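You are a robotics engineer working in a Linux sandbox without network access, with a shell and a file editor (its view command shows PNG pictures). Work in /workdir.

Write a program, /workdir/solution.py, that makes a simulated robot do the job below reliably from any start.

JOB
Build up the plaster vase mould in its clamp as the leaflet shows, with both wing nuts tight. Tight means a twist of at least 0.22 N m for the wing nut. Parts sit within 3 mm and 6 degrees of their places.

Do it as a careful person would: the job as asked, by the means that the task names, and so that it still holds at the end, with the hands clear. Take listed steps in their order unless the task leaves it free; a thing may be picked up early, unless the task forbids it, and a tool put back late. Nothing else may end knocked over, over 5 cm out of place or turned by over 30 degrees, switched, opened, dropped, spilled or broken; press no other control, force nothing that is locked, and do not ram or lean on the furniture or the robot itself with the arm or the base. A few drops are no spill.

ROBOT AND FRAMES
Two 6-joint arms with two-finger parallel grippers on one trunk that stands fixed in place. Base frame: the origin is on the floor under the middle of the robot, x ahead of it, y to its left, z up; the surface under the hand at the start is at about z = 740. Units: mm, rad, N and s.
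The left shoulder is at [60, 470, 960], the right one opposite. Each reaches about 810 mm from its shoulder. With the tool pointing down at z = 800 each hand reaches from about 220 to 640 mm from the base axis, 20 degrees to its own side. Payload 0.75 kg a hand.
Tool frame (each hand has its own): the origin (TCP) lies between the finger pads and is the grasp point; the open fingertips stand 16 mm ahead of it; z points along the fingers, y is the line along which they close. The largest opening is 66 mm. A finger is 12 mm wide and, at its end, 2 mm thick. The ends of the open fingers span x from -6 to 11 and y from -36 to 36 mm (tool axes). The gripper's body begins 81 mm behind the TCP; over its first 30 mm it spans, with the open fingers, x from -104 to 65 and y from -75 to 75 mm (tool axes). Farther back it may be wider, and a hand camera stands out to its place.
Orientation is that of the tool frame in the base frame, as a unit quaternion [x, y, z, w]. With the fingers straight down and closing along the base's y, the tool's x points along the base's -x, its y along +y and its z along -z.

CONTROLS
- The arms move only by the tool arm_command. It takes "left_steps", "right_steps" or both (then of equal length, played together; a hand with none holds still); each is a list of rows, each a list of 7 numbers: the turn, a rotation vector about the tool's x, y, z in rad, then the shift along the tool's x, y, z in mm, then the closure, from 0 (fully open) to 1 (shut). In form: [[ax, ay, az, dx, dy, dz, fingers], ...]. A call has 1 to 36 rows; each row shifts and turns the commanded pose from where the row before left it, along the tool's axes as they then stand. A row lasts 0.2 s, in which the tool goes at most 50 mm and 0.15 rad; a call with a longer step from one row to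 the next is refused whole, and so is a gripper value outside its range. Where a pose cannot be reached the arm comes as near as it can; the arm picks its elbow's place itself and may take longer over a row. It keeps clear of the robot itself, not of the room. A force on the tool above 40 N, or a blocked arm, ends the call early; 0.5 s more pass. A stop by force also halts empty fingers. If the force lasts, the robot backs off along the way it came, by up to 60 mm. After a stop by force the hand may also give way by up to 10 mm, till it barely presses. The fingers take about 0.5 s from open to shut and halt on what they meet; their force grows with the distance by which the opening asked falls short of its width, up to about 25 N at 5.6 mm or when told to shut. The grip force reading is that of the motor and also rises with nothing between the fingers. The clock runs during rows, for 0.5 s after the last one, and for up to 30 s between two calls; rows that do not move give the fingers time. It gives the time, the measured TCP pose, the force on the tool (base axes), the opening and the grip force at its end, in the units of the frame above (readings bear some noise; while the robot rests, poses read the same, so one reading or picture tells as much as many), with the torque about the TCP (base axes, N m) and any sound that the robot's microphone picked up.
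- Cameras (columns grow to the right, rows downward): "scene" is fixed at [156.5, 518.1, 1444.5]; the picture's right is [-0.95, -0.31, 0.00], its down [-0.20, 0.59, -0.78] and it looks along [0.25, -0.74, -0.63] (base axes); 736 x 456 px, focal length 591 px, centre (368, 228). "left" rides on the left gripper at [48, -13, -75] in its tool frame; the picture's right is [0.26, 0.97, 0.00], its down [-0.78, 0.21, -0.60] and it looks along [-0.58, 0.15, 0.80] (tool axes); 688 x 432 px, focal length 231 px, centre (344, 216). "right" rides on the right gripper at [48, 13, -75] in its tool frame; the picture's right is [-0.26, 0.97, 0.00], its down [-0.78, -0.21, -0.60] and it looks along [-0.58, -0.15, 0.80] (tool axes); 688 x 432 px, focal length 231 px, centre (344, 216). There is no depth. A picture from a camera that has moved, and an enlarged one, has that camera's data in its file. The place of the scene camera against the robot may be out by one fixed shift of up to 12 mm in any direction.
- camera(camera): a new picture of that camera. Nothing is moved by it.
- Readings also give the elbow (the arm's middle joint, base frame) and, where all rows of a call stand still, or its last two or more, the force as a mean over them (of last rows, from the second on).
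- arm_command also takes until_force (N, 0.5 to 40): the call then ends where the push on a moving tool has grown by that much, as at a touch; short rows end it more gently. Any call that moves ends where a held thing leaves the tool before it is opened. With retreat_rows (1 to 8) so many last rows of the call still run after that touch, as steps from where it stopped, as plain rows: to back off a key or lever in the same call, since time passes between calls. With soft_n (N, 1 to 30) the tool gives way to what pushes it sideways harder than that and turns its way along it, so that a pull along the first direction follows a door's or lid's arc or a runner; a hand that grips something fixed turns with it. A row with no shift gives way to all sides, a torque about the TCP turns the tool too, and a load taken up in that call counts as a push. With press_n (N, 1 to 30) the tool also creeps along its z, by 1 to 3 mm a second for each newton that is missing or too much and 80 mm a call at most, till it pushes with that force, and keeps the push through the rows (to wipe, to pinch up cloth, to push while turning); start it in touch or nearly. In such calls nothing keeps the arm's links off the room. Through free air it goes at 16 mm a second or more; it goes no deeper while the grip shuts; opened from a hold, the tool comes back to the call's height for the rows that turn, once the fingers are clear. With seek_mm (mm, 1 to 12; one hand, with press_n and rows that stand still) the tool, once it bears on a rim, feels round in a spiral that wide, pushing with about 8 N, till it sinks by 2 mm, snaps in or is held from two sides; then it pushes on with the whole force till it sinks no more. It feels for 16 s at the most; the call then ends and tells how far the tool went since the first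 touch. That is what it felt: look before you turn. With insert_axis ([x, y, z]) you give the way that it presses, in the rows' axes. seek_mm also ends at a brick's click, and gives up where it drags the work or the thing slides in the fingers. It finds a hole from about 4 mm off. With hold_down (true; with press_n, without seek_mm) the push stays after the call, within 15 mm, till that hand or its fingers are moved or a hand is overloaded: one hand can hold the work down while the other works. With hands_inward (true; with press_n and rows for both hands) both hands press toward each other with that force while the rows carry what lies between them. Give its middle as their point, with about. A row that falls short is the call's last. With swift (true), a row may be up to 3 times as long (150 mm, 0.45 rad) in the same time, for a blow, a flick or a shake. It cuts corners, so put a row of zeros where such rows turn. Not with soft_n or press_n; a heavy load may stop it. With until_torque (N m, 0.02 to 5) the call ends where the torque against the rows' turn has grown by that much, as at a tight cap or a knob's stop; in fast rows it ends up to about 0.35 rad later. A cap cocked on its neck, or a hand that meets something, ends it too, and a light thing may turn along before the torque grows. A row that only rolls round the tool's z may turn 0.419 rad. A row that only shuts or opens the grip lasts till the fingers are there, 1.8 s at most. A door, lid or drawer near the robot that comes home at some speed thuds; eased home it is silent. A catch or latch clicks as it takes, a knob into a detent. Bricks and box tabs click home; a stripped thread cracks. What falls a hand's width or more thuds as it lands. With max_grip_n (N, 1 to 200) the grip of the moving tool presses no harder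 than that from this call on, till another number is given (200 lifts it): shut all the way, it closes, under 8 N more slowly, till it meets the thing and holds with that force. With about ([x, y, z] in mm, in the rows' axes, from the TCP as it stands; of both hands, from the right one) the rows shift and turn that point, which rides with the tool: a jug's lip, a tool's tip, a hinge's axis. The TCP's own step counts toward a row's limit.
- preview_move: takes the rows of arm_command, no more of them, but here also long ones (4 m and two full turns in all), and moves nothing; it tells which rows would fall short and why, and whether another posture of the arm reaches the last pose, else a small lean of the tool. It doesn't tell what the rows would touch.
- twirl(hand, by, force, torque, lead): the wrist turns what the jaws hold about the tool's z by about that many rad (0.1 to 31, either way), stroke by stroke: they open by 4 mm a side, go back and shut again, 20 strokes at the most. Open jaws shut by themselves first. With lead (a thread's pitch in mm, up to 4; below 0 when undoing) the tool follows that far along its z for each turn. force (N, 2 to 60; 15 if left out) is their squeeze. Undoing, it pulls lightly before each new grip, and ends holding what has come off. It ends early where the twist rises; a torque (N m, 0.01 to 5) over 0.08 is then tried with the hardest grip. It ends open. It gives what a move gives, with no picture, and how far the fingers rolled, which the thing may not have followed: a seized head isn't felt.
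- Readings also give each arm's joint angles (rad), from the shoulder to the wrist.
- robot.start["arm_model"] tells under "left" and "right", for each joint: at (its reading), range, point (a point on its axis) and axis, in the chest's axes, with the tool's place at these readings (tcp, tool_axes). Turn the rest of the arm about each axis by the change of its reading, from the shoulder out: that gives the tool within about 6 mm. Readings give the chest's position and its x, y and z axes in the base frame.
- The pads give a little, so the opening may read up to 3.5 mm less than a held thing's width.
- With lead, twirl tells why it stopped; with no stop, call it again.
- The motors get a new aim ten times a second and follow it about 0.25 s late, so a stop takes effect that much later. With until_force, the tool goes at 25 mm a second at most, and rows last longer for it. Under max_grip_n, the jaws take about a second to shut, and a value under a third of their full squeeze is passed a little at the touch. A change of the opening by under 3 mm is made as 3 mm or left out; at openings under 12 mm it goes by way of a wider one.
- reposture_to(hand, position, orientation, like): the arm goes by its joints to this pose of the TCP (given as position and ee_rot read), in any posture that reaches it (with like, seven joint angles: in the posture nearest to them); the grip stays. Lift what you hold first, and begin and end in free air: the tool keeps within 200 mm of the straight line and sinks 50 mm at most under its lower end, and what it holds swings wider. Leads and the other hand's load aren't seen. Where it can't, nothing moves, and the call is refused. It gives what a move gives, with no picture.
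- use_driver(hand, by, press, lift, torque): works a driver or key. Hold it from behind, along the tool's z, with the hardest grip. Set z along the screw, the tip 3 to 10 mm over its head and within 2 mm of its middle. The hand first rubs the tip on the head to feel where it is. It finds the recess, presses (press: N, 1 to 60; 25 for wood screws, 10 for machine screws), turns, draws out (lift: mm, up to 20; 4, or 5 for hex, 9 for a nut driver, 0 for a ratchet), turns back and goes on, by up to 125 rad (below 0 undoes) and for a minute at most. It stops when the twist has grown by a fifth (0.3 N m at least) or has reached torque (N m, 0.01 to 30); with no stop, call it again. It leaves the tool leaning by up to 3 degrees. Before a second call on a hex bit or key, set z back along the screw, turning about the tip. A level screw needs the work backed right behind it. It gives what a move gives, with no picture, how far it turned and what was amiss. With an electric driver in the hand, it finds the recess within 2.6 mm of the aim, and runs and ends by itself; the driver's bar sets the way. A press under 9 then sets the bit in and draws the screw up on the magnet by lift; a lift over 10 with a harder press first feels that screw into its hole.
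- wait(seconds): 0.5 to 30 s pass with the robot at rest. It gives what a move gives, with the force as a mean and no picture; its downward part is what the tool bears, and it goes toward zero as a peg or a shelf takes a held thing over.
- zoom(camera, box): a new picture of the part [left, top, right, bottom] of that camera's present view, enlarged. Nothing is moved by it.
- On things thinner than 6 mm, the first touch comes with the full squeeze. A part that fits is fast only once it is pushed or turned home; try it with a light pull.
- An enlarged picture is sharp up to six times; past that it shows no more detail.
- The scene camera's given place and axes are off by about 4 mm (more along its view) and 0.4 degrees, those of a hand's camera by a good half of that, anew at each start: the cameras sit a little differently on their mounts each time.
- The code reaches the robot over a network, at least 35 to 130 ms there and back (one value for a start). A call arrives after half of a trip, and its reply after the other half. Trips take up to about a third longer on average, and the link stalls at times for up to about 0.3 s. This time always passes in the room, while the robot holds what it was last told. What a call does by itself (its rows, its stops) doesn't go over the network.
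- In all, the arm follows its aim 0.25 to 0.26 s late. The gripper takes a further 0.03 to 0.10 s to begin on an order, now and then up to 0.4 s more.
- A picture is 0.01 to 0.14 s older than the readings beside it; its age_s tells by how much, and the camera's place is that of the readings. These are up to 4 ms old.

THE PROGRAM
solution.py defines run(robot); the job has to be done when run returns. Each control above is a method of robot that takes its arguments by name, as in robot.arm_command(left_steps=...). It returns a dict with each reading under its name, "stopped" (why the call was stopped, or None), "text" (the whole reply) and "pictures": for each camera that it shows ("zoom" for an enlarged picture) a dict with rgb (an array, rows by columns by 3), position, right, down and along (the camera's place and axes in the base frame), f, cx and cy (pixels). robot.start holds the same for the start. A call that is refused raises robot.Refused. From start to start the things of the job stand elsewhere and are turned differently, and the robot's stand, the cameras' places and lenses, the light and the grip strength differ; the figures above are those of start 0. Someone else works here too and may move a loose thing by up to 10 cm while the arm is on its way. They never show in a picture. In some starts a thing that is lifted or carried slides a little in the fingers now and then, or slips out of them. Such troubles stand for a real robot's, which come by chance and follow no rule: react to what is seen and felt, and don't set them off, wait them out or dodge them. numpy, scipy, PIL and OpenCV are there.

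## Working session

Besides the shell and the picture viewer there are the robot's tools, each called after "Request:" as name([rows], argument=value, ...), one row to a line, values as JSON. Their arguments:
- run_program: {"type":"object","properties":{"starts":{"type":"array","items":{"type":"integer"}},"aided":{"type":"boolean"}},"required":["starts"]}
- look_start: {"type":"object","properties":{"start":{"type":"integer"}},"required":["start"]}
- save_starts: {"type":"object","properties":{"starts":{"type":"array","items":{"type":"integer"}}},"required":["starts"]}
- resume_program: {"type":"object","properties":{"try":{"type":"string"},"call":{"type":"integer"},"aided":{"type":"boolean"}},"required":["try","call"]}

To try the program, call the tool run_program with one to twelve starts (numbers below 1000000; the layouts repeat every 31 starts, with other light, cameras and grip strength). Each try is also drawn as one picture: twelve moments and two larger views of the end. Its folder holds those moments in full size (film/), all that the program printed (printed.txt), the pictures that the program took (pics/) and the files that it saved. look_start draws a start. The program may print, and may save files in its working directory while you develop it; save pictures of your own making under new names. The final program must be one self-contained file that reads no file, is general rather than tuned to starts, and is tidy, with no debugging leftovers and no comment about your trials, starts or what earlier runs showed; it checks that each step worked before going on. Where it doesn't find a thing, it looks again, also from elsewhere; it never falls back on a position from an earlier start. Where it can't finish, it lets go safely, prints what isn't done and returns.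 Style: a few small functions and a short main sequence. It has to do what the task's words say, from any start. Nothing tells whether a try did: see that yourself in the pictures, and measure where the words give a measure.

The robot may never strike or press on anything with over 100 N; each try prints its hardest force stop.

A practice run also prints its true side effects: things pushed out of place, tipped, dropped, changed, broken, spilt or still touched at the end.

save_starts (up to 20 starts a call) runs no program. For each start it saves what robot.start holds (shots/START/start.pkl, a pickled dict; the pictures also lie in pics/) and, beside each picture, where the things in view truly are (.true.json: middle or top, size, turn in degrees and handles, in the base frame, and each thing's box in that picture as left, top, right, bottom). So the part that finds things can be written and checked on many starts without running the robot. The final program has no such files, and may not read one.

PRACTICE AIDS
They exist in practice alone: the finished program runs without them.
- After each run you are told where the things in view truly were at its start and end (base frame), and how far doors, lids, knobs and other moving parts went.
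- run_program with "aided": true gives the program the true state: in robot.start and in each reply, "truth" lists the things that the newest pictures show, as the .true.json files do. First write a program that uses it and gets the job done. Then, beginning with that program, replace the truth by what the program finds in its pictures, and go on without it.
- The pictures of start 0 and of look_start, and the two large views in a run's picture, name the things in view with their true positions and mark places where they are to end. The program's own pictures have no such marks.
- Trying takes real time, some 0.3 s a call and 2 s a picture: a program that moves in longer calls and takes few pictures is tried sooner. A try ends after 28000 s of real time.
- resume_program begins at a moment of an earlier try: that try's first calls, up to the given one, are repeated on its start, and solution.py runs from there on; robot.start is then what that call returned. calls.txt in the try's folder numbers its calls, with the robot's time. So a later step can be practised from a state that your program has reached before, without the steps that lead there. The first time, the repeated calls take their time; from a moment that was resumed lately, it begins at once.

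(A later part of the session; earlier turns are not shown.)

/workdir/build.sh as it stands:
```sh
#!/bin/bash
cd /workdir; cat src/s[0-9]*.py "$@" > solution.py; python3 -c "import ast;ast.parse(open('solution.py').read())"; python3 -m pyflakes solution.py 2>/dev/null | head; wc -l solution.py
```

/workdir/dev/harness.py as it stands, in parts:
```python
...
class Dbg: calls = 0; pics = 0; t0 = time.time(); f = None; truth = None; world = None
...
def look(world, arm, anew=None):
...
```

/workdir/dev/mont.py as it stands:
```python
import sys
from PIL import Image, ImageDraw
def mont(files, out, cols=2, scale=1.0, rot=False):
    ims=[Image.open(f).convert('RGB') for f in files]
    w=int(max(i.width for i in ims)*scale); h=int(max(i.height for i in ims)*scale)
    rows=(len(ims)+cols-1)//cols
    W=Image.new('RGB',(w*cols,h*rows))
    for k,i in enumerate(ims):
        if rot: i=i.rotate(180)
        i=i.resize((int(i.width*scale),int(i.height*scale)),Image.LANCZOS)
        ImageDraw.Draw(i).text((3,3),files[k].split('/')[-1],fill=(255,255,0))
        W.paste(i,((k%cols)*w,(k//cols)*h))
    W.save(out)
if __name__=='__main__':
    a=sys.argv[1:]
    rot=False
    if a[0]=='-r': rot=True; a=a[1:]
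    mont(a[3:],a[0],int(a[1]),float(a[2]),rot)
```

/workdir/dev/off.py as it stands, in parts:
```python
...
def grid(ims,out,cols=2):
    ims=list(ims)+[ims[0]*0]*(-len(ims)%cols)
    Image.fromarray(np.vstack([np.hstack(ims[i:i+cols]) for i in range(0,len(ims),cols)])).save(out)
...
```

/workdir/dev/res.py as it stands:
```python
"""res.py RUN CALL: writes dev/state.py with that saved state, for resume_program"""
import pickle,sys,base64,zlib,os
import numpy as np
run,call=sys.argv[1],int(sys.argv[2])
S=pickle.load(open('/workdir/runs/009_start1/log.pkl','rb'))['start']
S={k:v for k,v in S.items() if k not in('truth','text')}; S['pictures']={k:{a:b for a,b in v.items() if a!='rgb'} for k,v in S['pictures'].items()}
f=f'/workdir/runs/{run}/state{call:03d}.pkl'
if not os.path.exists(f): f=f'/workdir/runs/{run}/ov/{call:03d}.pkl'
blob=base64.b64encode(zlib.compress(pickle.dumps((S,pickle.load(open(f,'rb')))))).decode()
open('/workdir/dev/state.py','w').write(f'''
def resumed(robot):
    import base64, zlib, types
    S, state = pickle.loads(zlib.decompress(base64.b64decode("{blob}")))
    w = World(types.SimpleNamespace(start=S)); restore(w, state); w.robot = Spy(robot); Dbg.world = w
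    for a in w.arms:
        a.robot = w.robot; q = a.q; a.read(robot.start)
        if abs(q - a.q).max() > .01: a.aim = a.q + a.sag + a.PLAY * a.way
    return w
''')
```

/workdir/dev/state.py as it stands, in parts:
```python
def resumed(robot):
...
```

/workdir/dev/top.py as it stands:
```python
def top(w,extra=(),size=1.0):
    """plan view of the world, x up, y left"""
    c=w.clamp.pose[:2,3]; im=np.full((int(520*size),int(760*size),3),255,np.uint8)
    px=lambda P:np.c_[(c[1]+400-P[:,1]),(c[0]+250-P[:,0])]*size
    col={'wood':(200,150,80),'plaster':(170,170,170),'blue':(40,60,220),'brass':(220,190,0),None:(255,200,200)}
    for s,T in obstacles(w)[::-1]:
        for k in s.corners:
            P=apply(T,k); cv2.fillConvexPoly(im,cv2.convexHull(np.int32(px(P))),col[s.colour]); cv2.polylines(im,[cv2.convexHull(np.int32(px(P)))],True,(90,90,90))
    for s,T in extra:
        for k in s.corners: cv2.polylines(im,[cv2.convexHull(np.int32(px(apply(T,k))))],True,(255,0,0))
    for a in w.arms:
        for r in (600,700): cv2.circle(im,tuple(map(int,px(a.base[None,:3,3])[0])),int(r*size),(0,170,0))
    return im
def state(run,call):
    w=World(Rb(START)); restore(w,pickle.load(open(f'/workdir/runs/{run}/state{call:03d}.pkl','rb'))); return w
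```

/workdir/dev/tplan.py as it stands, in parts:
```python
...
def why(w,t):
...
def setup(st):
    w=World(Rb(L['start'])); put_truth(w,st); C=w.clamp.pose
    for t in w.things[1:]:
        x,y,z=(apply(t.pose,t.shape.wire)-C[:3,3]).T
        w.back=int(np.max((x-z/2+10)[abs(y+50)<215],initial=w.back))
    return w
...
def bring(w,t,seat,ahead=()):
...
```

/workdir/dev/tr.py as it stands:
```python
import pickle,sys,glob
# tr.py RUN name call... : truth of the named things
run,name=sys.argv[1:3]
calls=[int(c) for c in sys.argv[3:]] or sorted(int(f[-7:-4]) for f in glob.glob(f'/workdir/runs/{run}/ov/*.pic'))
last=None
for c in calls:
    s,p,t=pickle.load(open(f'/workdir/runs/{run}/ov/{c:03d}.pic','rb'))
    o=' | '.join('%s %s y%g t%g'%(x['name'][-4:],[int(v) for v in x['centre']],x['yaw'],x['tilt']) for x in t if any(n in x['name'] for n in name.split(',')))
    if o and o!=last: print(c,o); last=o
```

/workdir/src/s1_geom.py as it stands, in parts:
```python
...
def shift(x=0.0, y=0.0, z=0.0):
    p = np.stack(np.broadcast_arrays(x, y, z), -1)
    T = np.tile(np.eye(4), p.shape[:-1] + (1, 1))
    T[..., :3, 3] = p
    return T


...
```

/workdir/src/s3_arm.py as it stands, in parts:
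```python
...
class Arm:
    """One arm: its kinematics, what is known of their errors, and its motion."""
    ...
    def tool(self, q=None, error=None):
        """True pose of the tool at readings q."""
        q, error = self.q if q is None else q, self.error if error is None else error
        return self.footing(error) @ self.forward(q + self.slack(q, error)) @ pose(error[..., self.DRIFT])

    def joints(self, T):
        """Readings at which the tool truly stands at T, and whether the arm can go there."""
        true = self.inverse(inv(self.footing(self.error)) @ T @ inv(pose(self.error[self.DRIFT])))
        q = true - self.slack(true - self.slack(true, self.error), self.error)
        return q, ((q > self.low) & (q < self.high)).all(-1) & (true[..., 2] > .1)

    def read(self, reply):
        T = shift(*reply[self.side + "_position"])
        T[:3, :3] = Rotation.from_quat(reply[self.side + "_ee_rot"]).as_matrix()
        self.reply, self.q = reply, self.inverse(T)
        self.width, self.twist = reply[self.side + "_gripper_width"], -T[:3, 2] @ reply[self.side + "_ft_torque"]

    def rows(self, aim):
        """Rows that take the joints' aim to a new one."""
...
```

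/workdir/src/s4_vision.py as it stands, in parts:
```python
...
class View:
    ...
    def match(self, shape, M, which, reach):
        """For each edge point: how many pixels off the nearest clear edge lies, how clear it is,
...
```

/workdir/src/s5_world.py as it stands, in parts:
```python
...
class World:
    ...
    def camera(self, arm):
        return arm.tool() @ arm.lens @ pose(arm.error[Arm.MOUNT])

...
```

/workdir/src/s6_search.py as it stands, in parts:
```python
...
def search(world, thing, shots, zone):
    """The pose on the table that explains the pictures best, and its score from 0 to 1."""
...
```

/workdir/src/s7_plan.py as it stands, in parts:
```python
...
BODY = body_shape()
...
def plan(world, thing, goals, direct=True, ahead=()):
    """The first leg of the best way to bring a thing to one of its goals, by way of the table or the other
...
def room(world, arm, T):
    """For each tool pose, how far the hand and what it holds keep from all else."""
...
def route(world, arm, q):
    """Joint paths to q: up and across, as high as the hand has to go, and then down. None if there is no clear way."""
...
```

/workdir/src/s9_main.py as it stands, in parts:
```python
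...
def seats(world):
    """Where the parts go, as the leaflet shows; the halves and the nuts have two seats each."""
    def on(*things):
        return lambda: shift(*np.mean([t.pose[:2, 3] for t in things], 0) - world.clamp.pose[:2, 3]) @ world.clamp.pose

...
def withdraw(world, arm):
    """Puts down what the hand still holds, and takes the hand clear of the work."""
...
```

View /workdir/runs/024_start8/film.png

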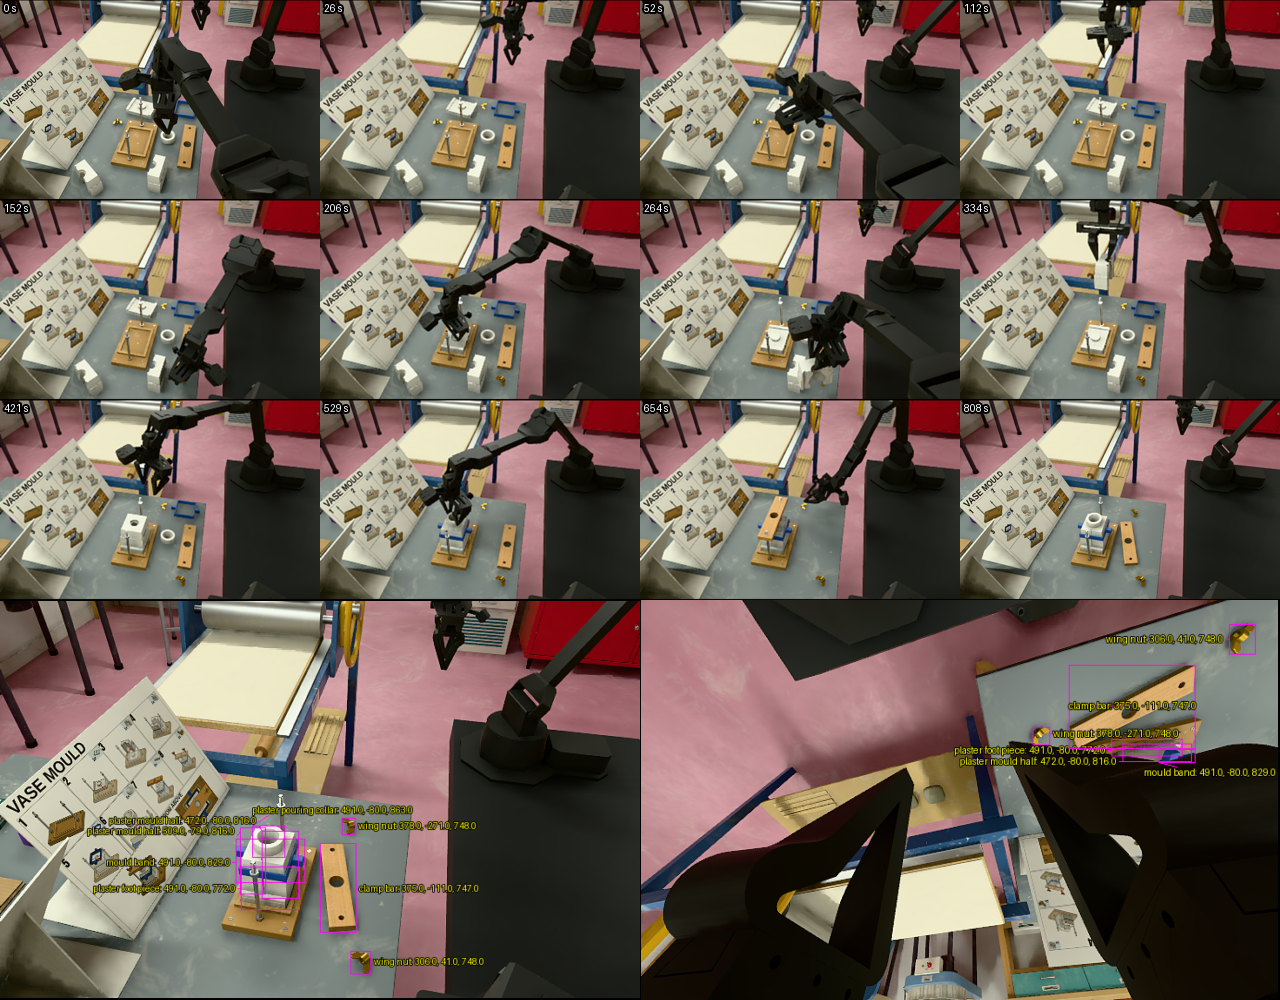

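```bash
cd /workdir; export OMP_NUM_THREADS=1 OPENBLAS_NUM_THREADS=1; tail -42 runs/024_start8/log.txt | cut -c1-200 | grep -v "^ \{4,\}\|File"; ls runs/024_start8 runs/024_start8/film; cat > /tmp/f.py <<'EOF'
import sys; sys.argv=['x']
exec(open('/workdir/dev/why.py').read().split("if __name__=='__main__':\n  w=setup(17)")[0]); exec(open('/workdir/dev/top.py').read())
w,arm,pic=at('024_start8',304); t=arm.held; s=seats(w)[t]
a,g,T,kind=plan(w,t,s.on()@s.places); print(kind,T.round(2))
q,ok=arm.joints(shift(z=30)@T@inv(t.pose)); over,down=route(w,arm,q); print(len(over),len(down))
P=np.array(over+down); U=arm.tool(P); r=room(w,arm,U)
for p,u,x in zip(P,U,r): print(p.round(2),u[:3,3].round(),u[:3,2].round(2),round(x,1))
grid([top(w,[(BODY,u) for u in U[::3]])],'/tmp/c.png',1)
EOF
python3 /tmp/f.py
```

```text
<run_path>.Trouble: the right arm was stopped: stopped in row 6 (right hand): the force on the tool passed its limit at 49 N (the readings are from after the stop); the commanded pose is now the measu

320 SET_DOWN  t1354
320 CARRY  t1354
323 look r wi96 ba98 mo!40 cl84 dtool [ 0.3 -0.2 -0.3  0.1  0.2  0. ] dheld[ 0.   0.2  0.1  0.  -0.   0.8]
323   check_hold 0.4 [-194.8  121.9  168.3   87.4  -22.6  -21.7]
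324 STOPPED arm_command stopped in row 8 (right hand): the force on the tool passed its limit at 53 N (the readings are from after the stop); the commanded pose is now the measured one
325 STOPPED arm_command stopped in row 11 (right hand): the force on the tool passed its limit at 51 N (the readings are from after the stop); the commanded pose is now the measured one
325 SET_DOWN  t1373
325 CARRY  t1373
327 look r wi95 cl97 dtool [-0.6 -1.   0.9 -0.1 -0.   0.2] dheld[ 0.1  0.2  0.1  0.1 -0.8  0.6]
327   check_hold 0.6 [-199.9  115.8  164.9   88.    22.7   24.9]
328 STOPPED arm_command stopped in row 6 (right hand): the force on the tool passed its limit at 40 N (the readings are from after the stop); the commanded pose is now the measured one
329   travel [ -6.9  -7.4 -19.4  -1.5   2.2   0.7]
330   move  miss [-0.4  0.6 -1.2  0.2 -0.  -0.4] F [-5.2 -2.7  3. ]
330   trim True [-0.3  0.5 -1.2  0.2 -0.  -0.4]
331   follow [-199.1  119.9    9.8   88.6   24.4   23.7] F [-8.6 -6.7  9.6]
333   sink 10.1 [-199.3  119.4    9.6   88.6   24.4   24. ] F [-4.4 -2.4 13.3]
334   grip 49.2 -> 49.4 0.1N
335   move  miss [-1.   1.3  1.7 -0.1  0.  -0.2] F [ 8.5  5.4 -4.3]
336 look r wi88 cl100 dtool [-0.2 -0.1 -1.   0.1  0.  -0.2] 
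338   travel [ 1.6  1.1 -3.8 -1.1  0.9  0.2]
338 END t1410
runs/024_start8:
calls.txt
film
film.png
log.txt
ov
pics
printed.txt
solution.py
state022.pkl
state046.pkl
state075.pkl
state134.pkl
state165.pkl
state199.pkl
state258.pkl
state295.pkl

runs/024_start8/film:
00_0s.png
01_26s.png
02_52s.png
03_112s.png
04_152s.png
05_206s.png
06_264s.png
07_334s.png
08_421s.png
09_529s.png
10_654s.png
11_808s.png
table [[  -0.9    0.5    0.   362.8]
 [  -0.5   -0.9    0.  -197.2]
 [   0.     0.     1.   740. ]
 [   0.     0.     0.     1. ]]
45 0
[ 0.7  0.6  2.2 -2.   0.5 -0.5] [ 410. -300.  787.] [ 0.7 -0.  -0.8] 25.0
[ 0.7  0.6  2.2 -2.   0.5 -0.5] [ 411. -301.  787.] [ 0.7 -0.1 -0.8] 25.0
[ 0.7  0.6  2.2 -2.   0.5 -0.5] [ 411. -302.  787.] [ 0.7 -0.1 -0.8] 25.0
[ 0.7  0.6  2.1 -2.   0.5 -0.5] [ 412. -304.  787.] [ 0.7 -0.1 -0.8] 25.0
[ 0.7  0.6  2.1 -1.9  0.5 -0.5] [ 413. -307.  787.] [ 0.7 -0.1 -0.8] 25.0
[ 0.7  0.6  2.1 -1.9  0.5 -0.5] [ 414. -310.  786.] [ 0.7 -0.1 -0.8] 25.0
[ 0.7  0.6  2.1 -1.9  0.5 -0.6] [ 416. -315.  786.] [ 0.7 -0.1 -0.8] 25.0
[ 0.7  0.6  2.1 -1.8  0.5 -0.6] [ 417. -320.  785.] [ 0.6 -0.1 -0.8] 25.0
[ 0.7  0.6  2.1 -1.8  0.5 -0.6] [ 418. -325.  785.] [ 0.6 -0.2 -0.8] 25.0
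[ 0.7  0.6  2.1 -1.7  0.5 -0.7] [ 419. -332.  784.] [ 0.6 -0.2 -0.8] 25.0
[ 0.7  0.6  2.1 -1.6  0.5 -0.7] [ 419. -338.  782.] [ 0.6 -0.2 -0.8] 25.0
[ 0.7  0.6  2.1 -1.6  0.6 -0.8] [ 418. -345.  781.] [ 0.6 -0.3 -0.8] 25.0
[ 0.6  0.6  2.1 -1.5  0.6 -0.8] [ 417. -353.  779.] [ 0.6 -0.3 -0.8] 25.0
[ 0.6  0.7  2.1 -1.4  0.6 -0.8] [ 415. -360.  776.] [ 0.5 -0.3 -0.8] 25.0
[ 0.6  0.7  2.  -1.3  0.6 -0.9] [ 411. -367.  774.] [ 0.5 -0.4 -0.8] 25.0
[ 0.6  0.7  2.  -1.2  0.6 -1. ] [ 407. -373.  771.] [ 0.4 -0.4 -0.8] 25.0
[ 0.6  0.7  2.  -1.1  0.7 -1. ] [ 402. -378.  768.] [ 0.4 -0.4 -0.8] 25.0
[ 0.6  0.7  2.  -1.1  0.7 -1.1] [ 395. -383.  764.] [ 0.3 -0.5 -0.8] 25.0
[ 0.6  0.7  2.  -0.9  0.7 -1.1] [ 388. -386.  761.] [ 0.2 -0.5 -0.8] 25.0
[ 0.6  0.7  2.  -0.8  0.7 -1.2] [ 381. -387.  757.] [ 0.2 -0.5 -0.9] 25.0
[ 0.6  0.7  1.9 -0.7  0.7 -1.3] [ 372. -387.  753.] [ 0.1 -0.5 -0.9] 25.0
[ 0.5  0.7  1.9 -0.6  0.8 -1.4] [ 364. -385.  750.] [ 0.  -0.4 -0.9] 25.0
[ 0.5  0.7  1.9 -0.5  0.8 -1.4] [ 356. -381.  747.] [-0.  -0.4 -0.9] 25.0
[ 0.5  0.7  1.9 -0.4  0.8 -1.5] [ 348. -375.  744.] [-0.1 -0.4 -0.9] 25.0
[ 0.5  0.7  1.9 -0.3  0.8 -1.6] [ 341. -368.  742.] [-0.2 -0.3 -0.9] 25.0
[ 0.5  0.8  1.9 -0.2  0.8 -1.6] [ 335. -358.  741.] [-0.2 -0.3 -0.9] 25.0
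[ 0.5  0.8  1.8 -0.1  0.9 -1.7] [ 329. -348.  740.] [-0.3 -0.2 -0.9] 25.0
[ 0.5  0.8  1.8 -0.   0.9 -1.8] [ 326. -337.  741.] [-0.3 -0.1 -0.9] 25.0
[ 0.5  0.8  1.8  0.1  0.9 -1.8] [ 323. -324.  742.] [-0.4 -0.1 -0.9] 25.0
[ 0.5  0.8  1.8  0.2  0.9 -1.9] [ 322. -312.  743.] [-0.4  0.  -0.9] 25.0
[ 0.4  0.8  1.8  0.3  0.9 -1.9] [ 322. -299.  746.] [-0.4  0.1 -0.9] 25.0
[ 0.4  0.8  1.8  0.3  0.9 -2. ] [ 323. -287.  749.] [-0.4  0.1 -0.9] 25.0
[ 0.4  0.8  1.7  0.4  1.  -2. ] [ 326. -275.  753.] [-0.5  0.2 -0.9] 25.0
[ 0.4  0.8  1.7  0.5  1.  -2.1] [ 329. -263.  757.] [-0.5  0.3 -0.8] 25.0
[ 0.4  0.8  1.7  0.6  1.  -2.1] [ 333. -253.  761.] [-0.5  0.3 -0.8] 25.0
[ 0.4  0.8  1.7  0.6  1.  -2.2] [ 338. -243.  766.] [-0.5  0.4 -0.8] 25.0
[ 0.4  0.8  1.7  0.7  1.  -2.2] [ 342. -235.  771.] [-0.4  0.5 -0.8] 25.0
[ 0.4  0.8  1.7  0.8  1.  -2.3] [ 347. -227.  775.] [-0.4  0.5 -0.8] 25.0
[ 0.4  0.8  1.7  0.8  1.1 -2.3] [ 352. -221.  779.] [-0.4  0.5 -0.7] 25.0
[ 0.4  0.8  1.7  0.8  1.1 -2.3] [ 356. -216.  783.] [-0.4  0.6 -0.7] 25.0
[ 0.4  0.8  1.7  0.9  1.1 -2.3] [ 360. -212.  786.] [-0.4  0.6 -0.7] 25.0
[ 0.4  0.8  1.7  0.9  1.1 -2.4] [ 363. -208.  789.] [-0.4  0.6 -0.7] 25.0
[ 0.4  0.8  1.7  0.9  1.1 -2.4] [ 365. -206.  791.] [-0.4  0.6 -0.7] 25.0
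[ 0.4  0.8  1.6  0.9  1.1 -2.4] [ 366. -205.  792.] [-0.4  0.7 -0.7] 25.0
[ 0.4  0.8  1.6  0.9  1.1 -2.4] [ 367. -204.  792.] [-0.4  0.7 -0.7] 25.0
```

View /tmp/c.png

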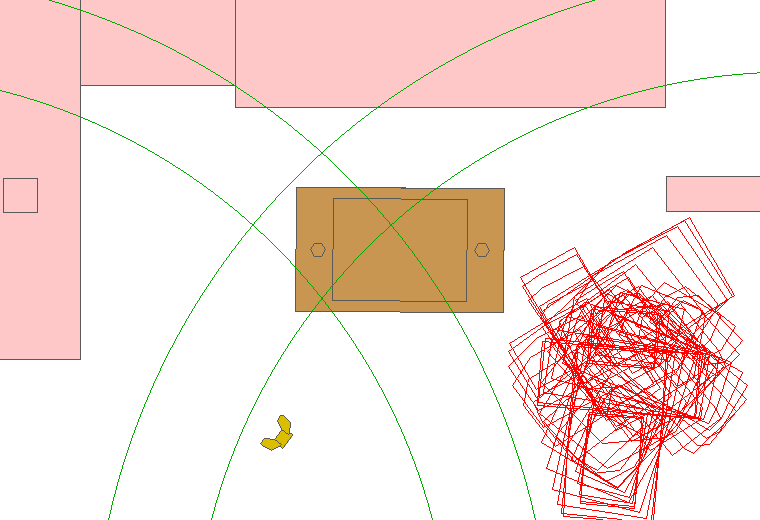

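```bash
cd /workdir; python3 dev/mont.py /tmp/c.png 2 1 runs/024_start8/ov/{304,323,327,336}.jpg; for r in 024_start{0,1,2,3,5,9,15,16,17,6} 022_start{3,4,9,13,15}; do echo $r; python3 - <<EOF
import pickle,glob,numpy as np
# things that moved between two looks while not held
last={}
import re
log=open('/workdir/runs/$r/log.txt').read()
for l in log.split('\n'):
    if 'is not where' in l: print('  ',l)
EOF
done
```

```text
024_start0
024_start1
    27 TROUBLE the wing nut is not where it was
   921 TROUBLE the wing nut is not where it was
024_start2
024_start3
   654 TROUBLE the wing nut is not where it was
024_start5
   147 TROUBLE the mould half is not where it was
024_start9
024_start15
024_start16
024_start17
   102 TROUBLE the mould half is not where it was
024_start6
    32 TROUBLE the wing nut is not where it was
022_start3
    26 TROUBLE the foot piece is not where it was
    28 TROUBLE the foot piece is not where it was
    30 TROUBLE the foot piece is not where it was
    32 TROUBLE the foot piece is not where it was
    34 TROUBLE the foot piece is not where it was
    36 TROUBLE the foot piece is not where it was
   <run_path>.Trouble: the foot piece is not where it was
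022_start4
   158 TROUBLE the mould half is not where it was
022_start9
022_start13
    67 TROUBLE the mould half is not where it was
   344 TROUBLE the wing nut is not where it was
022_start15
    44 TROUBLE the foot piece is not where it was
```

View /tmp/c.png

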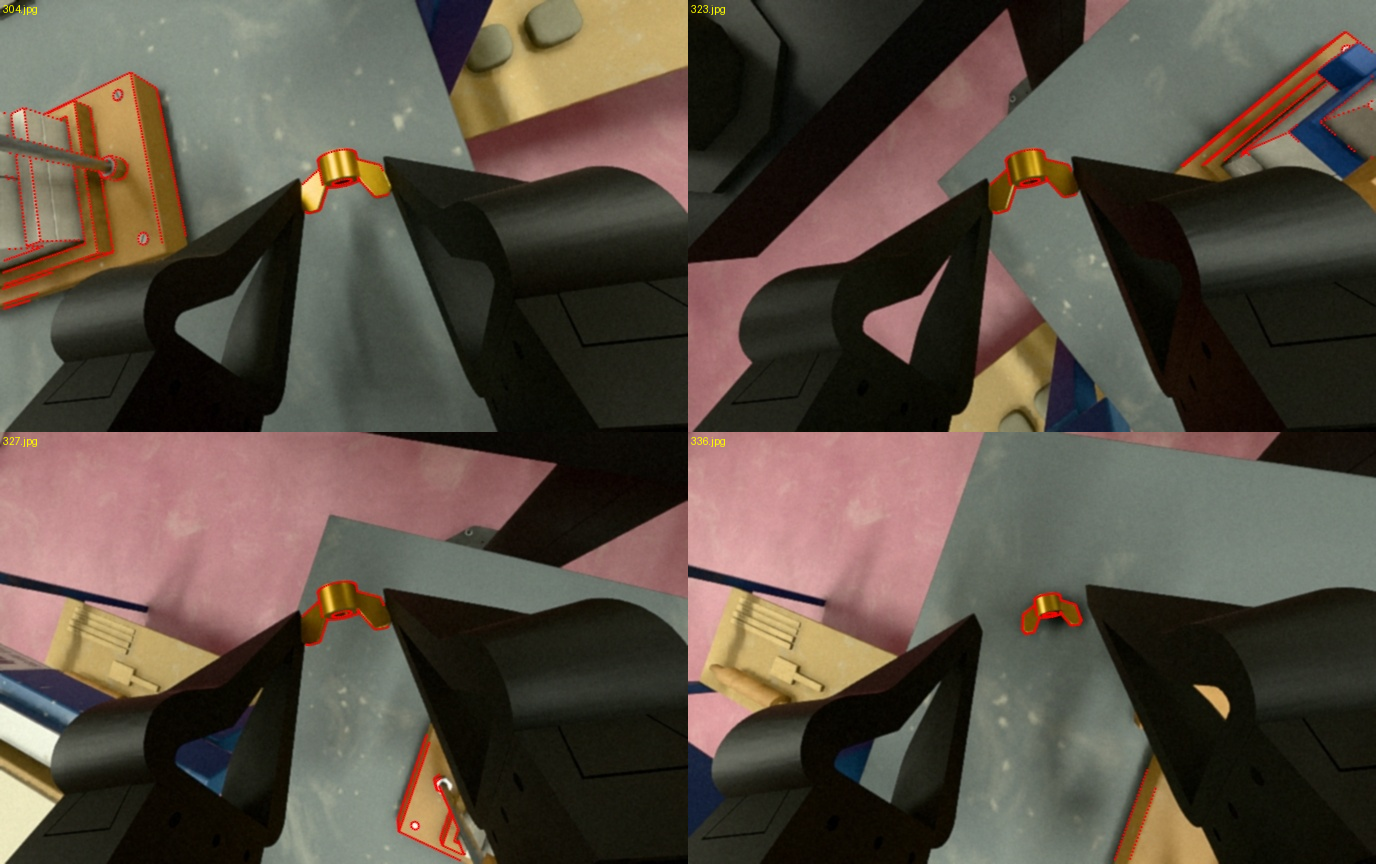

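```bash
cd /workdir; python3 dev/res.py 024_start8 304; cat > /tmp/x6.py <<'EOF'
def run(robot):
    w = resumed(robot); arm = w.arms[0]; arm.read(robot.start); look(w, arm)
    send = Arm.send
    def spy(a, *p, **k):
        r = send(a, *p, **k); s = robot.camera(camera='scene')
        cv2.imwrite('sc%03d.jpg' % Dbg.calls, np.asarray(s['pictures']['scene']['rgb'])[..., ::-1])
        log('BAR', [(t['centre'], t.get('tilt')) for t in s['truth'] if 'bar' in t['name']], a.tool()[:3, 3], a.tool()[:3, 2] * 10, a.q); return r
    Arm.send = spy
    try: bring(w, arm.held, seats(w)[arm.held])
    except Trouble: pass
    withdraw(w, arm)
EOF
./build.sh dev/harness.py dev/state.py /tmp/x6.py
```

```text
1749 solution.py
```

Request:
resume_program(try="024_start8", call=304, aided=true)

```text
start 8: the program ran to its end; ended at 795 s after 58 calls; force stops 16, the hardest at 51 N; side effects: none; picture: runs/025_start8/film.png
truly, at the start (base frame, mm): plaster foot piece middle [517.0, -268.0, 754.0], turned -8.0 degrees; plaster mould half middle [591.0, 111.0, 780.0], turned 144.0 degrees; plaster mould half middle [383.0, 50.0, 780.0], turned 86.0 degrees; mould band middle [335.0, -303.0, 748.0], turned 89.0 degrees; plaster pouring collar middle [381.0, -125.0, 754.0], turned 122.0 degrees; clamp bar middle [304.0, -109.0, 747.0], turned -90.0 degrees; wing nut middle [594.0, -169.0, 748.0], turned -162.0 degrees; wing nut middle [429.0, -303.0, 748.0], turned -93.0 degrees; firing rod middle [405.0, 261.0, 763.0], turned 0.0 degrees; firing rod middle [405.0, 301.0, 763.0], turned 0.0 degrees; drilled post middle [545.0, 300.0, 838.0], turned -90.0 degrees; rod rest middle [450.0, 300.0, 753.0], turned -90.0 degrees; firing rod middle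 [405.0, 341.0, 763.0], turned 0.0 degrees
truly, at the end (base frame, mm): plaster foot piece middle [491.0, -80.0, 772.0], turned 90.0 degrees; plaster mould half middle [509.0, -79.0, 816.0], turned -90.0 degrees; plaster mould half middle [472.0, -80.0, 816.0], turned 90.0 degrees; mould band middle [491.0, -80.0, 829.0], turned -90.0 degrees; plaster pouring collar middle [491.0, -80.0, 863.0], turned 153.0 degrees; clamp bar middle [488.0, -79.0, 897.0], turned 89.0 degrees; wing nut middle [306.0, 41.0, 748.0], turned 144.0 degrees; wing nut middle [381.0, -277.0, 748.0], turned 117.0 degrees; firing rod middle [405.0, 341.0, 763.0], turned 0.0 degrees; firing rod middle [405.0, 301.0, 763.0], turned 0.0 degrees; firing rod middle [405.0, 261.0, 763.0], turned 0.0 degrees; square foot middle [470.0, 460.0, 759.0], turned -90.0 degrees; drilled post middle [545.0, 300.0, 838.0], turned -90.0 degrees; rod rest middle [450.0, 300.0, 753.0], turned -90.0 degrees
```

```bash
cd /workdir; grep "BAR\|STOPPED\|look" runs/025_start8/log.txt | cut -c1-150 | tail -42
```

```text
306 BAR [([490.0, -79.0, 885.0], 0)] [ 353.6 -381.7  758.9] [-2.7 -2.1 -9.4] [ 0.4  0.7  1.8 -0.2  0.9 -1.7]
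307 STOPPED arm_command stopped in row 8 (right hand): the force on the tool passed its limit at 45 N (the readings are from after the stop); the comm
307 BAR [([490.0, -79.0, 885.0], 0)] [ 352.  -380.8  760.5] [-3.5 -1.  -9.3] [ 0.3  0.7  1.8 -0.   1.  -1.8]
308 STOPPED arm_command stopped in row 8 (right hand): the force on the tool passed its limit at 44 N (the readings are from after the stop); the comm
308 BAR [([490.0, -79.0, 885.0], 0)] [ 351.6 -382.2  759.7] [-4.   0.1 -9.2] [ 0.2  0.7  1.8  0.1  1.  -1.9]
309 STOPPED arm_command stopped in row 7 (right hand): the force on the tool passed its limit at 42 N (the readings are from after the stop); the comm
309 BAR [([490.0, -79.0, 885.0], 0)] [ 350.4 -382.3  759.6] [-4.2  0.6 -9. ] [ 0.2  0.8  1.8  0.1  1.  -1.9]
310 STOPPED arm_command stopped in row 7 (right hand): the force on the tool passed its limit at 45 N (the readings are from after the stop); the comm
310 BAR [([490.0, -79.0, 885.0], 0)] [ 350.7 -383.3  758.4] [-4.4  1.1 -8.9] [ 0.2  0.8  1.8  0.2  1.  -2. ]
311 STOPPED arm_command stopped in row 7 (right hand): the force on the tool passed its limit at 47 N (the readings are from after the stop); the comm
311 BAR [([490.0, -79.0, 885.0], 0)] [ 350.  -384.3  756.6] [-4.6  1.6 -8.7] [ 0.2  0.8  1.7  0.2  1.  -2. ]
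312 STOPPED arm_command stopped in row 7 (right hand): the force on the tool passed its limit at 47 N (the readings are from after the stop); the comm
312 BAR [([490.0, -79.0, 885.0], 0)] [ 348.7 -385.   755.9] [-4.7  2.1 -8.6] [ 0.1  0.8  1.7  0.3  1.1 -2.1]
313 STOPPED arm_command stopped in row 6 (right hand): the force on the tool passed its limit at 48 N (the readings are from after the stop); the comm
313 BAR [([490.0, -79.0, 885.0], 0)] [ 349.6 -385.5  755.1] [-4.8  2.3 -8.5] [ 0.1  0.8  1.7  0.3  1.1 -2.1]
314 STOPPED arm_command stopped in row 7 (right hand): the force on the tool passed its limit at 47 N (the readings are from after the stop); the comm
314 BAR [([490.0, -79.0, 885.0], 0)] [ 349.6 -385.6  754.6] [-4.8  2.5 -8.4] [ 0.1  0.8  1.7  0.3  1.1 -2.1]
315 STOPPED arm_command stopped in row 6 (right hand): the force on the tool passed its limit at 49 N (the readings are from after the stop); the comm
315 BAR [([490.0, -79.0, 885.0], 0)] [ 349.7 -385.9  754.2] [-4.8  2.7 -8.3] [ 0.1  0.8  1.7  0.3  1.1 -2.1]
316 STOPPED arm_command stopped in row 6 (right hand): the force on the tool passed its limit at 47 N (the readings are from after the stop); the comm
316 BAR [([490.0, -79.0, 885.0], 0)] [ 349.7 -385.8  754.4] [-4.9  2.8 -8.3] [ 0.1  0.8  1.7  0.3  1.1 -2.1]
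317 STOPPED arm_command stopped in row 6 (right hand): the force on the tool passed its limit at 46 N (the readings are from after the stop); the comm
317 BAR [([490.0, -79.0, 885.0], 0)] [ 350. -386.  754.] [-4.9  2.9 -8.2] [ 0.1  0.8  1.7  0.3  1.1 -2.1]
318 STOPPED arm_command stopped in row 6 (right hand): the force on the tool passed its limit at 48 N (the readings are from after the stop); the comm
318 BAR [([490.0, -79.0, 885.0], 0)] [ 350.5 -386.3  752.9] [-4.9  3.  -8.2] [ 0.1  0.8  1.7  0.3  1.1 -2.2]
319 STOPPED arm_command stopped in row 6 (right hand): the force on the tool passed its limit at 51 N (the readings are from after the stop); the comm
319 BAR [([490.0, -79.0, 885.0], 0)] [ 350.6 -386.6  752.5] [-4.9  3.  -8.2] [ 0.1  0.8  1.7  0.3  1.1 -2.2]
320 STOPPED arm_command stopped in row 6 (right hand): the force on the tool passed its limit at 48 N (the readings are from after the stop); the comm
320 BAR [([490.0, -79.0, 885.0], 0)] [ 351.3 -386.7  751.8] [-4.9  3.1 -8.1] [ 0.1  0.8  1.7  0.3  1.1 -2.2]
322 BAR [([490.0, -79.0, 885.0], 0)] [ 381.  -261.6  973.3] [-5.7 -3.5 -7.5] [ 0.6  0.8  0.9 -0.   2.1  0.1]
323 look r wi92 ba98 cl97 dtool [-0.1  0.1  0.3 -0.2  0.1  0.1] dheld[ 0.1  0.3  0.1 -0.  -0.7  0.1]
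324 BAR [([490.0, -79.0, 885.0], 0)] [ 384.9 -263.9  787.3] [-5.7 -3.2 -7.6] [ 0.6  1.1  1.1 -0.   1.6  0.1]
325 look r wi90 dtool [ 0.3 -0.1 -0.   0.1  0.  -0.1] dheld[-0.1 -0.7 -0.2 -0.4 -0.1  0.5]
326 BAR [([490.0, -79.0, 885.0], 0)] [ 390.2 -267.7  772.3] [-5.6 -3.3 -7.6] [ 0.6  1.1  1.1 -0.   1.6  0.1]
327 BAR [([490.0, -79.0, 885.0], 1)] [ 389.9 -266.1  770. ] [-5.7 -3.2 -7.6] [ 0.6  1.1  1.1 -0.   1.6  0.1]
328 BAR [([490.0, -79.0, 885.0], 1)] [ 388.7 -266.3  769.7] [-5.7 -3.2 -7.5] [ 0.6  1.1  1.1 -0.   1.6  0.1]
329 BAR [([490.0, -79.0, 885.0], 1)] [ 384.6 -270.8  757.8] [-5.9 -3.3 -7.4] [ 0.6  1.2  1.1 -0.   1.6  0.1]
330 BAR [([490.0, -79.0, 886.0], 1)] [ 383.1 -271.5  755.3] [-6.  -3.3 -7.3] [ 0.6  1.2  1.1 -0.   1.6  0.1]
331 BAR [([490.0, -79.0, 886.0], 1)] [ 383.9 -273.4  755.5] [-5.9 -3.4 -7.3] [ 0.6  1.2  1.1 -0.   1.6  0.1]
332 BAR [([490.0, -79.0, 885.0], 0)] [ 385.6 -267.3  798.7] [-6.  -3.5 -7.2] [ 0.6  1.1  1.  -0.   1.7  0.1]
333 look r wi89 dtool [-0.  -0.9 -0.7 -0.  -0.   0. ] 
335 BAR [([488.0, -79.0, 897.0], 11)] [ 225.4 -397.7 1087. ] [  0.2   0.  -10. ] [ 0.4 -0.4  1.8 -0.1  1.7  0.5]
```

```bash
cd /workdir; grep -A400 "^ 94 BRING" runs/024_start15/log.txt | cut -c1-150 | grep -v "travel\|CARRY" | head -64; python3 dev/tr.py 024_start15 half | sed -n '4,20p' | cut -c1-100
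```

```text
 94 BRING mould half t494
 94   plan left goal final w28 lean 24 t495
 94 PICK left mould half w28 lean 25 tw -14 at [182.2 -42.8  -0.1  -0.   -0.1 -28.5] t495
 99 look l mo96 mo91 co95 fo85 cl99 ba100 dtool [ 1.1 -0.   1.6  0.2  0.   0.2] 
100   move  miss [ 1.1  1.2  2.  -0.2  0.1 -0. ] F [ 1.3 -1.3  2.3]
101 look l mo96 mo87 co96 fo85 cl97 ba100 dtool [ 0.  -0.1  0.2 -0.   0.   0.1] 
102   move  miss [ 0.7  0.9 -0.2 -0.2  0.   0.1] F [ 1.7 -1.1  2.4]
102   trim True [ 0.7  0.9 -0.2 -0.2  0.   0.1]
103   move  miss [ 0.5 -0.5 -0.3 -0.3 -0.  -0. ] F [-2.2  1.8  4.3]
104   grip 0 -> 30.1 33.1N
105   move  miss [ 4.7 -2.2 10.7 -0.4 -1.4 -0.1] F [-0.3 -1.2 -7.6]
106 look l mo87 mo97 cl94 dtool [-0.1  0.3 -0.  -0.  -0.  -0. ] dheld[14.3 -2.4 -2.5 -1.7 -8.4 10.3]
106   check_hold 20.6 [190.4 -51.3  17.3  -3.7  -7.2 -34.4]
106   pick in hand vs plan [14.1 -3.4 -2.7 -1.9 -8.1 10.3]
106   plan left table final w28 lean 16 t542
106 SET_DOWN  t542
108 look l mo86 mo98 fo94 cl89 ba98 dtool [-0.6 -0.5 -0.9 -0.1  0.3 -0.1] dheld[ 1.6  0.1  0.2  0.1 -1.3 -0. ]
108   check_hold 2.1 [222.7   1.7  32.3  -1.   -1.3 -59.8]
109   move  miss [-0.9 -0.1 -1.5  0.2  0.3  0.2] F [ 0.2 -1.2  1.2]
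109   trim True [-0.6 -0.5 -1.3  0.2  0.3  0.2]
111   sink 10.3 [225.6   8.2  -0.1   0.4   0.1 -60.2] F [-2.1  2.1  4.8]
112   grip 38.7 -> 38.6 0.1N
113   move  miss [ 1.4  0.6 -2.1  0.   0.4  0.3] F [ 0.4 -0.4 -3.9]
114 look l mo96 co94 mo98 fo86 cl92 ba100 dtool [-0.   0.4  0.7  0.1 -0.1 -0. ] 
114   plan left goal final w28 lean 29 t566
114 PICK left mould half w28 lean 29 tw 0 at [225.3   8.4   0.1   0.   -0.  -60.7] t566
116 look l mo97 mo96 wi89 cl100 ba100 dtool [ 0.3  0.  -0.2  0.1  0.   0.2] 
117   move  miss [ 0.2  0.5 -0.8  0.3  0.3 -0.2] F [ 1.5 -0.4  3.2]
118 look l mo96 mo98 wi79 cl83 ba98 dtool [ 0.2 -0.2 -0.1 -0.1 -0.1  0. ] 
119   move  miss [ 0.7 -0.8 -0.2  0.  -0.1  0.1] F [-1.9  2.1  2.5]
119   trim True [ 0.7 -0.8 -0.2  0.  -0.1  0.1]
120   move  miss [ 0.4  0.4  1.3 -0.2 -0.1  0. ] F [-5.6  3.6  2.4]
121   grip 0 -> 32.4 33.4N
122   grip 42 -> 42.6 0.0N
123   move  miss [ 0.6 -0.8  0.6 -0.  -0.4 -0.3] F [ 0.1  0.1 -5.2]
124 look l mo97 co92 mo98 wi86 cl97 ba100 dtool [-0.2  0.1  0.3  0.1 -0.   0. ] 
124 TROUBLE the fingers missed the mould half
124   plan left goal final w28 lean 29 t589
124 PICK left mould half w28 lean 30 tw 0 at [222.3   8.4   0.3   0.1  -0.1 -64. ] t589
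126 look l mo94 mo96 wi88 cl90 ba100 dtool [ 0.1 -0.1  0.   0.   0.  -0. ] 
127   move  miss [-1.5  1.3 -0.2  0.1  0.3  0.1] F [ 0.1 -0.9  3.7]
128 look l mo97 mo97 cl86 ba100 dtool [ 0.1 -0.  -0.2 -0.1  0.  -0.1] 
129   move  miss [ 0.2 -2.6  1.8 -0.4 -0.3 -0.2] F [-3.1  2.   2. ]
130   trim True [-1.   0.3 -1.4  0.1  0.3 -0. ]
131   move  miss [-0.1 -0.4 -1.3 -0.1 -0.   0.2] F [-5.1  2.4  2.4]
132   grip 0 -> 32.9 33.1N
133   grip 42 -> 41.4 0.0N
134   move  miss [ 2.9  0.5  1.   0.1 -0.2 -0.2] F [-0.5 -0.7 -5. ]
135 look l mo98 co96 mo95 wi82 cl86 ba98 dtool [ 0. -0. -0.  0. -0.  0.] 
135 TROUBLE the fingers missed the mould half
135   plan left goal final w28 lean 30 t610
135 PICK left mould half w28 lean 30 tw 0 at [221.6   8.2   0.4   0.1  -0.2 -65.2] t610
137 look l mo97 mo96 wi91 cl89 ba99 dtool [-0.2 -0.  -0.   0.   0.  -0. ] 
138   move  miss [ 0.3 -2.2 -0.4  0.1  0.1 -0.4] F [-0.2 -0.9  2.7]
139 look l mo97 co96 mo97 cl85 ba98 dtool [ 0.2  0.2  0.2 -0.   0.   0. ] 
140   move  miss [ 0.1 -1.3  2.2 -0.3 -0.3  0.1] F [-5.   3.1  2.5]
140   trim True [ 0.1 -1.3  2.2 -0.3 -0.3  0.1]
141   move  miss [-1.2  1.6  1.3 -0.3 -0.3  0.1] F [-5.1  2.   2.4]
142   grip 0 -> 33.1 33.0N
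143   grip 42 -> 42.1 0.1N
144   move  miss [ 1.3 -0.7  0.6  0.1 -0.1  0.3] F [ 0.1 -0.1 -4.9]
145 look l mo98 co100 mo97 wi92 cl89 ba98 dtool [ 0.  -0.1  0.   0.   0.1  0. ] 
145 TROUBLE the fingers missed the mould half
145   plan left goal final w28 lean 30 t631
114 half [473, 261, 780] y29 t0 | half [388, 188, 780] y-25 t0
124 half [474, 258, 780] y26 t0 | half [388, 188, 780] y-25 t0
135 half [474, 258, 780] y25 t0 | half [388, 188, 780] y-25 t0
145 half [476, 256, 780] y23 t0 | half [388, 188, 780] y-25 t0
155 half [476, 253, 780] y19 t0 | half [388, 188, 780] y-25 t0
165 half [476, 251, 780] y14 t0 | half [388, 188, 780] y-25 t0
175 half [475, 249, 780] y10 t0 | half [388, 188, 780] y-25 t0
184 half [482, 251, 803] y16 t11 | half [388, 188, 780] y-25 t0
186 half [478, 259, 808] y27 t4 | half [388, 188, 780] y-25 t0
189 half [475, 260, 809] y30 t3 | half [388, 188, 780] y-25 t0
196 half [474, 262, 780] y30 t0 | half [388, 188, 780] y-25 t0
207 half [474, 260, 780] y28 t0 | half [388, 188, 780] y-25 t0
217 half [475, 259, 780] y26 t0 | half [388, 188, 780] y-25 t0
```

```bash
cd /workdir; cat > dev/picks.py <<'EOF'
import sys,re,glob
name=sys.argv[1]; rows=[]
for pat in sys.argv[2:]:
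  for f in sorted(glob.glob(f'/workdir/runs/{pat}/log.txt')):
    L=open(f).read().split('\n')
    for i,l in enumerate(L):
        m=re.match(r'\s*(\d+) PICK (\w+) (.*) w(\S+) lean (\d+) tw (\S+) at',l)
        if not m or name not in m[3]: continue
        width=res=None; slides=[]
        for k in L[i+1:]:
            if ' PICK ' in k or 'LEAVE' in k or 'BRING' in k: break
            g=re.search(r'grip 0 -> (\S+) (\S+)',k)
            if g and width is None: width=g[1]+' '+g[2]
            if 'in hand vs plan' in k: res=k.split('plan')[1]
            elif res and 'check_hold' in k and k.split()[2]!='None': slides.append(float(k.split()[2]))
            elif 'TROUBLE' in k: slides.append(k.split('TROUBLE')[1][-22:])
        if width: rows.append((float(m[4]),int(m[5]),int(m[6]),f.split('/')[-2][-11:].replace('start',''),m[1],m[2][0],width,res,[s for s in slides if isinstance(s,str) or s>2.5][:4]))
for r in sorted(rows): print(*r)
EOF
python3 dev/picks.py half '024_*' '022_*' | cut -c1-140
```

```text
26.0 42 0 024_17 73 l 28.6 32.7N  [-1.9  5.  -6.5 -2.9  0.2 -3.7] []
28.0 0 0 022_9 88 l 25.9 26.3N  [-0.3 -1.8  0.7 -0.   0.1 -0.8] []
28.0 0 0 024_1 227 l 26.1 33.5N  [ 0.4 -2.7  2.  -0.9 -0.6 -0.5] []
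28.0 0 0 024_16 157 l 26.2 22.6N  [-0.3 -1.7  0.6  0.1  0.   0.5] []
28.0 0 0 024_3 152 l 25.5 33.1N  [ 0.7 -1.6  0.2  0.1 -0.5 -0.4] []
28.0 0 0 024_9 209 l 25.4 26.2N  [-0.3 -2.  -0.2 -0.1  0.1  0.1] []
28.0 4 0 024_16 125 l 25.5 22.6N  [ 0.6 -1.9 -0.4 -0.1 -0.2  0.4] []
28.0 4 0 024_3 233 r 26.1 32.5N  [ 2.1 -2.5 -1.7 -0.7 -1.1  2.6] []
28.0 4 29 024_9 194 l 33.8 25.4N None [' missed the mould half']
28.0 5 0 024_1 304 r 26.3 33.1N  [ 4.2 -3.4  1.3 -1.6 -3.1  1.9] []
28.0 9 0 024_0 164 r 25.9 24.7N  [-1.  -1.8  0.4 -0.1  0.2 -1.4] []
28.0 9 0 024_17 177 l 26.6 32.3N  [ 9.2 -2.6  1.  -0.9 -6.6  3.8] []
28.0 10 0 024_0 108 r 26.2 24.7N  [-0.9 -1.3  1.3  0.3  0.2 -0.3] [6.1]
28.0 10 0 024_1 138 r 27.4 33.2N  [ 0.2 -2.1  1.6 -0.8 -0.5 -2.5] [4.7]
28.0 14 0 022_13 115 r 26.8 28.2N  [-14.4  -3.1   0.6  -2.2  10.3  -3.6] []
28.0 14 0 022_9 47 l 27.6 26.3N  [ 1.2 -1.6  2.2 -0.5 -0.8  0.8] []
28.0 14 0 024_0 85 l 27.3 24.9N  [ 1.7 -2.1  3.6 -0.7 -0.9 -1.7] [5.6, 5.1]
28.0 14 0 024_3 272 r 27.3 32.5N  [-4.7 -2.  -0.6 -0.6  2.8 -5. ] [4.5]
28.0 14 0 024_3 88 l 27.8 32.9N  [ 0.5 -0.2  2.1  0.7 -0.3  2.4] []
28.0 14 0 024_8 134 r 26.6 32.6N  [ 8.5 -1.  -0.4  0.3 -5.6  2.8] []
28.0 14 14 024_5 177 l 30.0 33.1N  [ -7.2  -1.    0.8   0.5   3.6 -14.3] [14.1, 'as slid in the fingers']
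28.0 15 0 022_13 139 l 27.2 27.5N  [-10.2  -1.4   0.2   0.1   7.   -3.2] []
28.0 15 0 024_2 208 l 25.8 33.3N  [-3.7 -1.7 -1.1 -0.2  1.5 -0.8] [3.2]
28.0 19 -29 024_2 124 l 32.0 32.9N  [11.9 -5.4  0.5 -3.4 -7.4 11.8] []
28.0 19 0 024_1 117 l 29.5 33.1N  [-6.7 -2.1  1.8 -1.1  5.1 -1.3] []
28.0 19 0 024_17 123 r 28.3 32.7N  [-13.7  -1.6  -0.4  -0.3   9.3  -5.4] []
28.0 19 0 024_9 151 l 27.6 26.1N  [12.  -2.5 -0.5 -1.  -7.2  3.8] []
28.0 20 0 022_13 158 l 28.4 28.2N  [-12.2  -1.5   0.2  -0.2   8.3  -4.6] []
28.0 20 0 022_4 158 l 28.6 33.3N  [-9.7  2.  -0.4  2.6  6.3 -5.9] []
28.0 20 0 024_1 96 l 27.5 32.8N  [12.3 -3.5 -0.9 -1.7 -7.9  3.9] []
28.0 20 0 024_17 142 r 29.4 33.1N  [-5.3 -0.2  0.8  0.6  4.  -2.9] []
28.0 20 0 024_5 203 l 28.6 33.4N  [-12.8  -0.9  -0.1   0.2   8.7  -4.1] []
28.0 24 -29 024_2 110 l 37.1 32.8N None [' missed the mould half']
28.0 24 -14 022_4 48 l 30.1 33.1N  [ 16.7  -3.6  -1.9  -2.1 -10.6  10. ] []
28.0 24 0 022_4 68 l 31.6 32.9N  [-0.9 -3.   4.8 -3.4 -0.7 -5.6] []
28.0 24 0 024_2 160 l 28.9 33.5N  [15.6 -1.  -2.3  0.1 -9.9  4.8] []
28.0 24 0 024_5 147 l 31.6 32.7N  [-3.1 -4.3  2.5 -4.9  1.6 -3.5] [4.5]
28.0 24 0 024_8 99 r 30.0 32.3N  [-17.3  -2.1   0.4  -1.2  11.7  -4.9] [3.0]
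28.0 25 -29 024_0 142 l 32.4 25.0N  [-8.7  1.3  1.   2.1  2.9 13.4] [2.7]
28.0 25 -14 022_15 82 l 30.4 32.8N  [-1.3 -1.7 -0.1 -1.2  0.7  7.8] ['s now the measured one', 'r way for the left arm', 'r way for the left
28.0 25 -14 024_15 94 l 30.1 33.1N  [14.1 -3.4 -2.7 -1.9 -8.1 10.3] []
28.0 25 0 024_15 175 l 29.9 32.6N  [ 17.8  -2.5   0.4  -1.2 -12.1   5.8] [10.9, 'as slid in the fingers']
28.0 25 0 024_2 144 l 29.9 32.6N  [ 17.7  -1.2  -0.1  -0.3 -12.1   5.4] []
28.0 25 0 024_2 178 l 31.3 33.0N  [-1.3 -2.5  2.6 -2.8 -0.5 -5.8] []
28.0 25 0 024_3 109 r 24.4 32.9N  [-0.4 -1.2 -5.2  0.  -0.  -1.2] [2.6]
28.0 25 0 024_3 174 r 31.9 32.4N  [-1.4 -4.3  2.7 -4.7  0.  -4.2] []
28.0 25 0 024_8 75 l 27.7 32.6N  [-2.9 -1.8  2.  -0.7  1.7 -3.1] []
28.0 29 -14 022_13 85 r 32.8 27.8N  [-3.7  0.2  1.3  0.6  3.  14.3] ['alf does not sit right']
28.0 29 0 024_15 114 l 32.4 33.4N None [' missed the mould half']
28.0 29 0 024_15 196 l 32.9 32.1N None [' missed the mould half']
28.0 29 14 024_1 249 r 32.1 32.3N  [  0.4   1.5  -1.3   1.3   0.6 -15.2] [2.9]
28.0 30 0 024_15 124 l 32.9 33.1N None [' missed the mould half']
28.0 30 0 024_15 135 l 33.1 33.0N None [' missed the mould half']
28.0 30 0 024_15 145 l 32.2 32.8N None [' missed the mould half']
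28.0 30 0 024_15 155 l 32.4 33.4N None [' missed the mould half']
28.0 30 0 024_15 165 l 32.2 33.9N None [' missed the mould half']
28.0 30 0 024_15 207 l 32.9 33.2N None []
28.0 30 0 024_17 202 r 31.9 32.5N  [-0.9 -2.9  1.1 -3.8  0.1 -3.5] ['s now the measured one', 's now the measured one', 's now the measured 
44.0 27 0 024_1 79 l 41.6 33.0N None [' missed the mould half']
44.0 27 0 024_17 102 r 44.8 32.6N  [-3.7 -0.6  0.8 -1.3  0.5 -3.4] []
```

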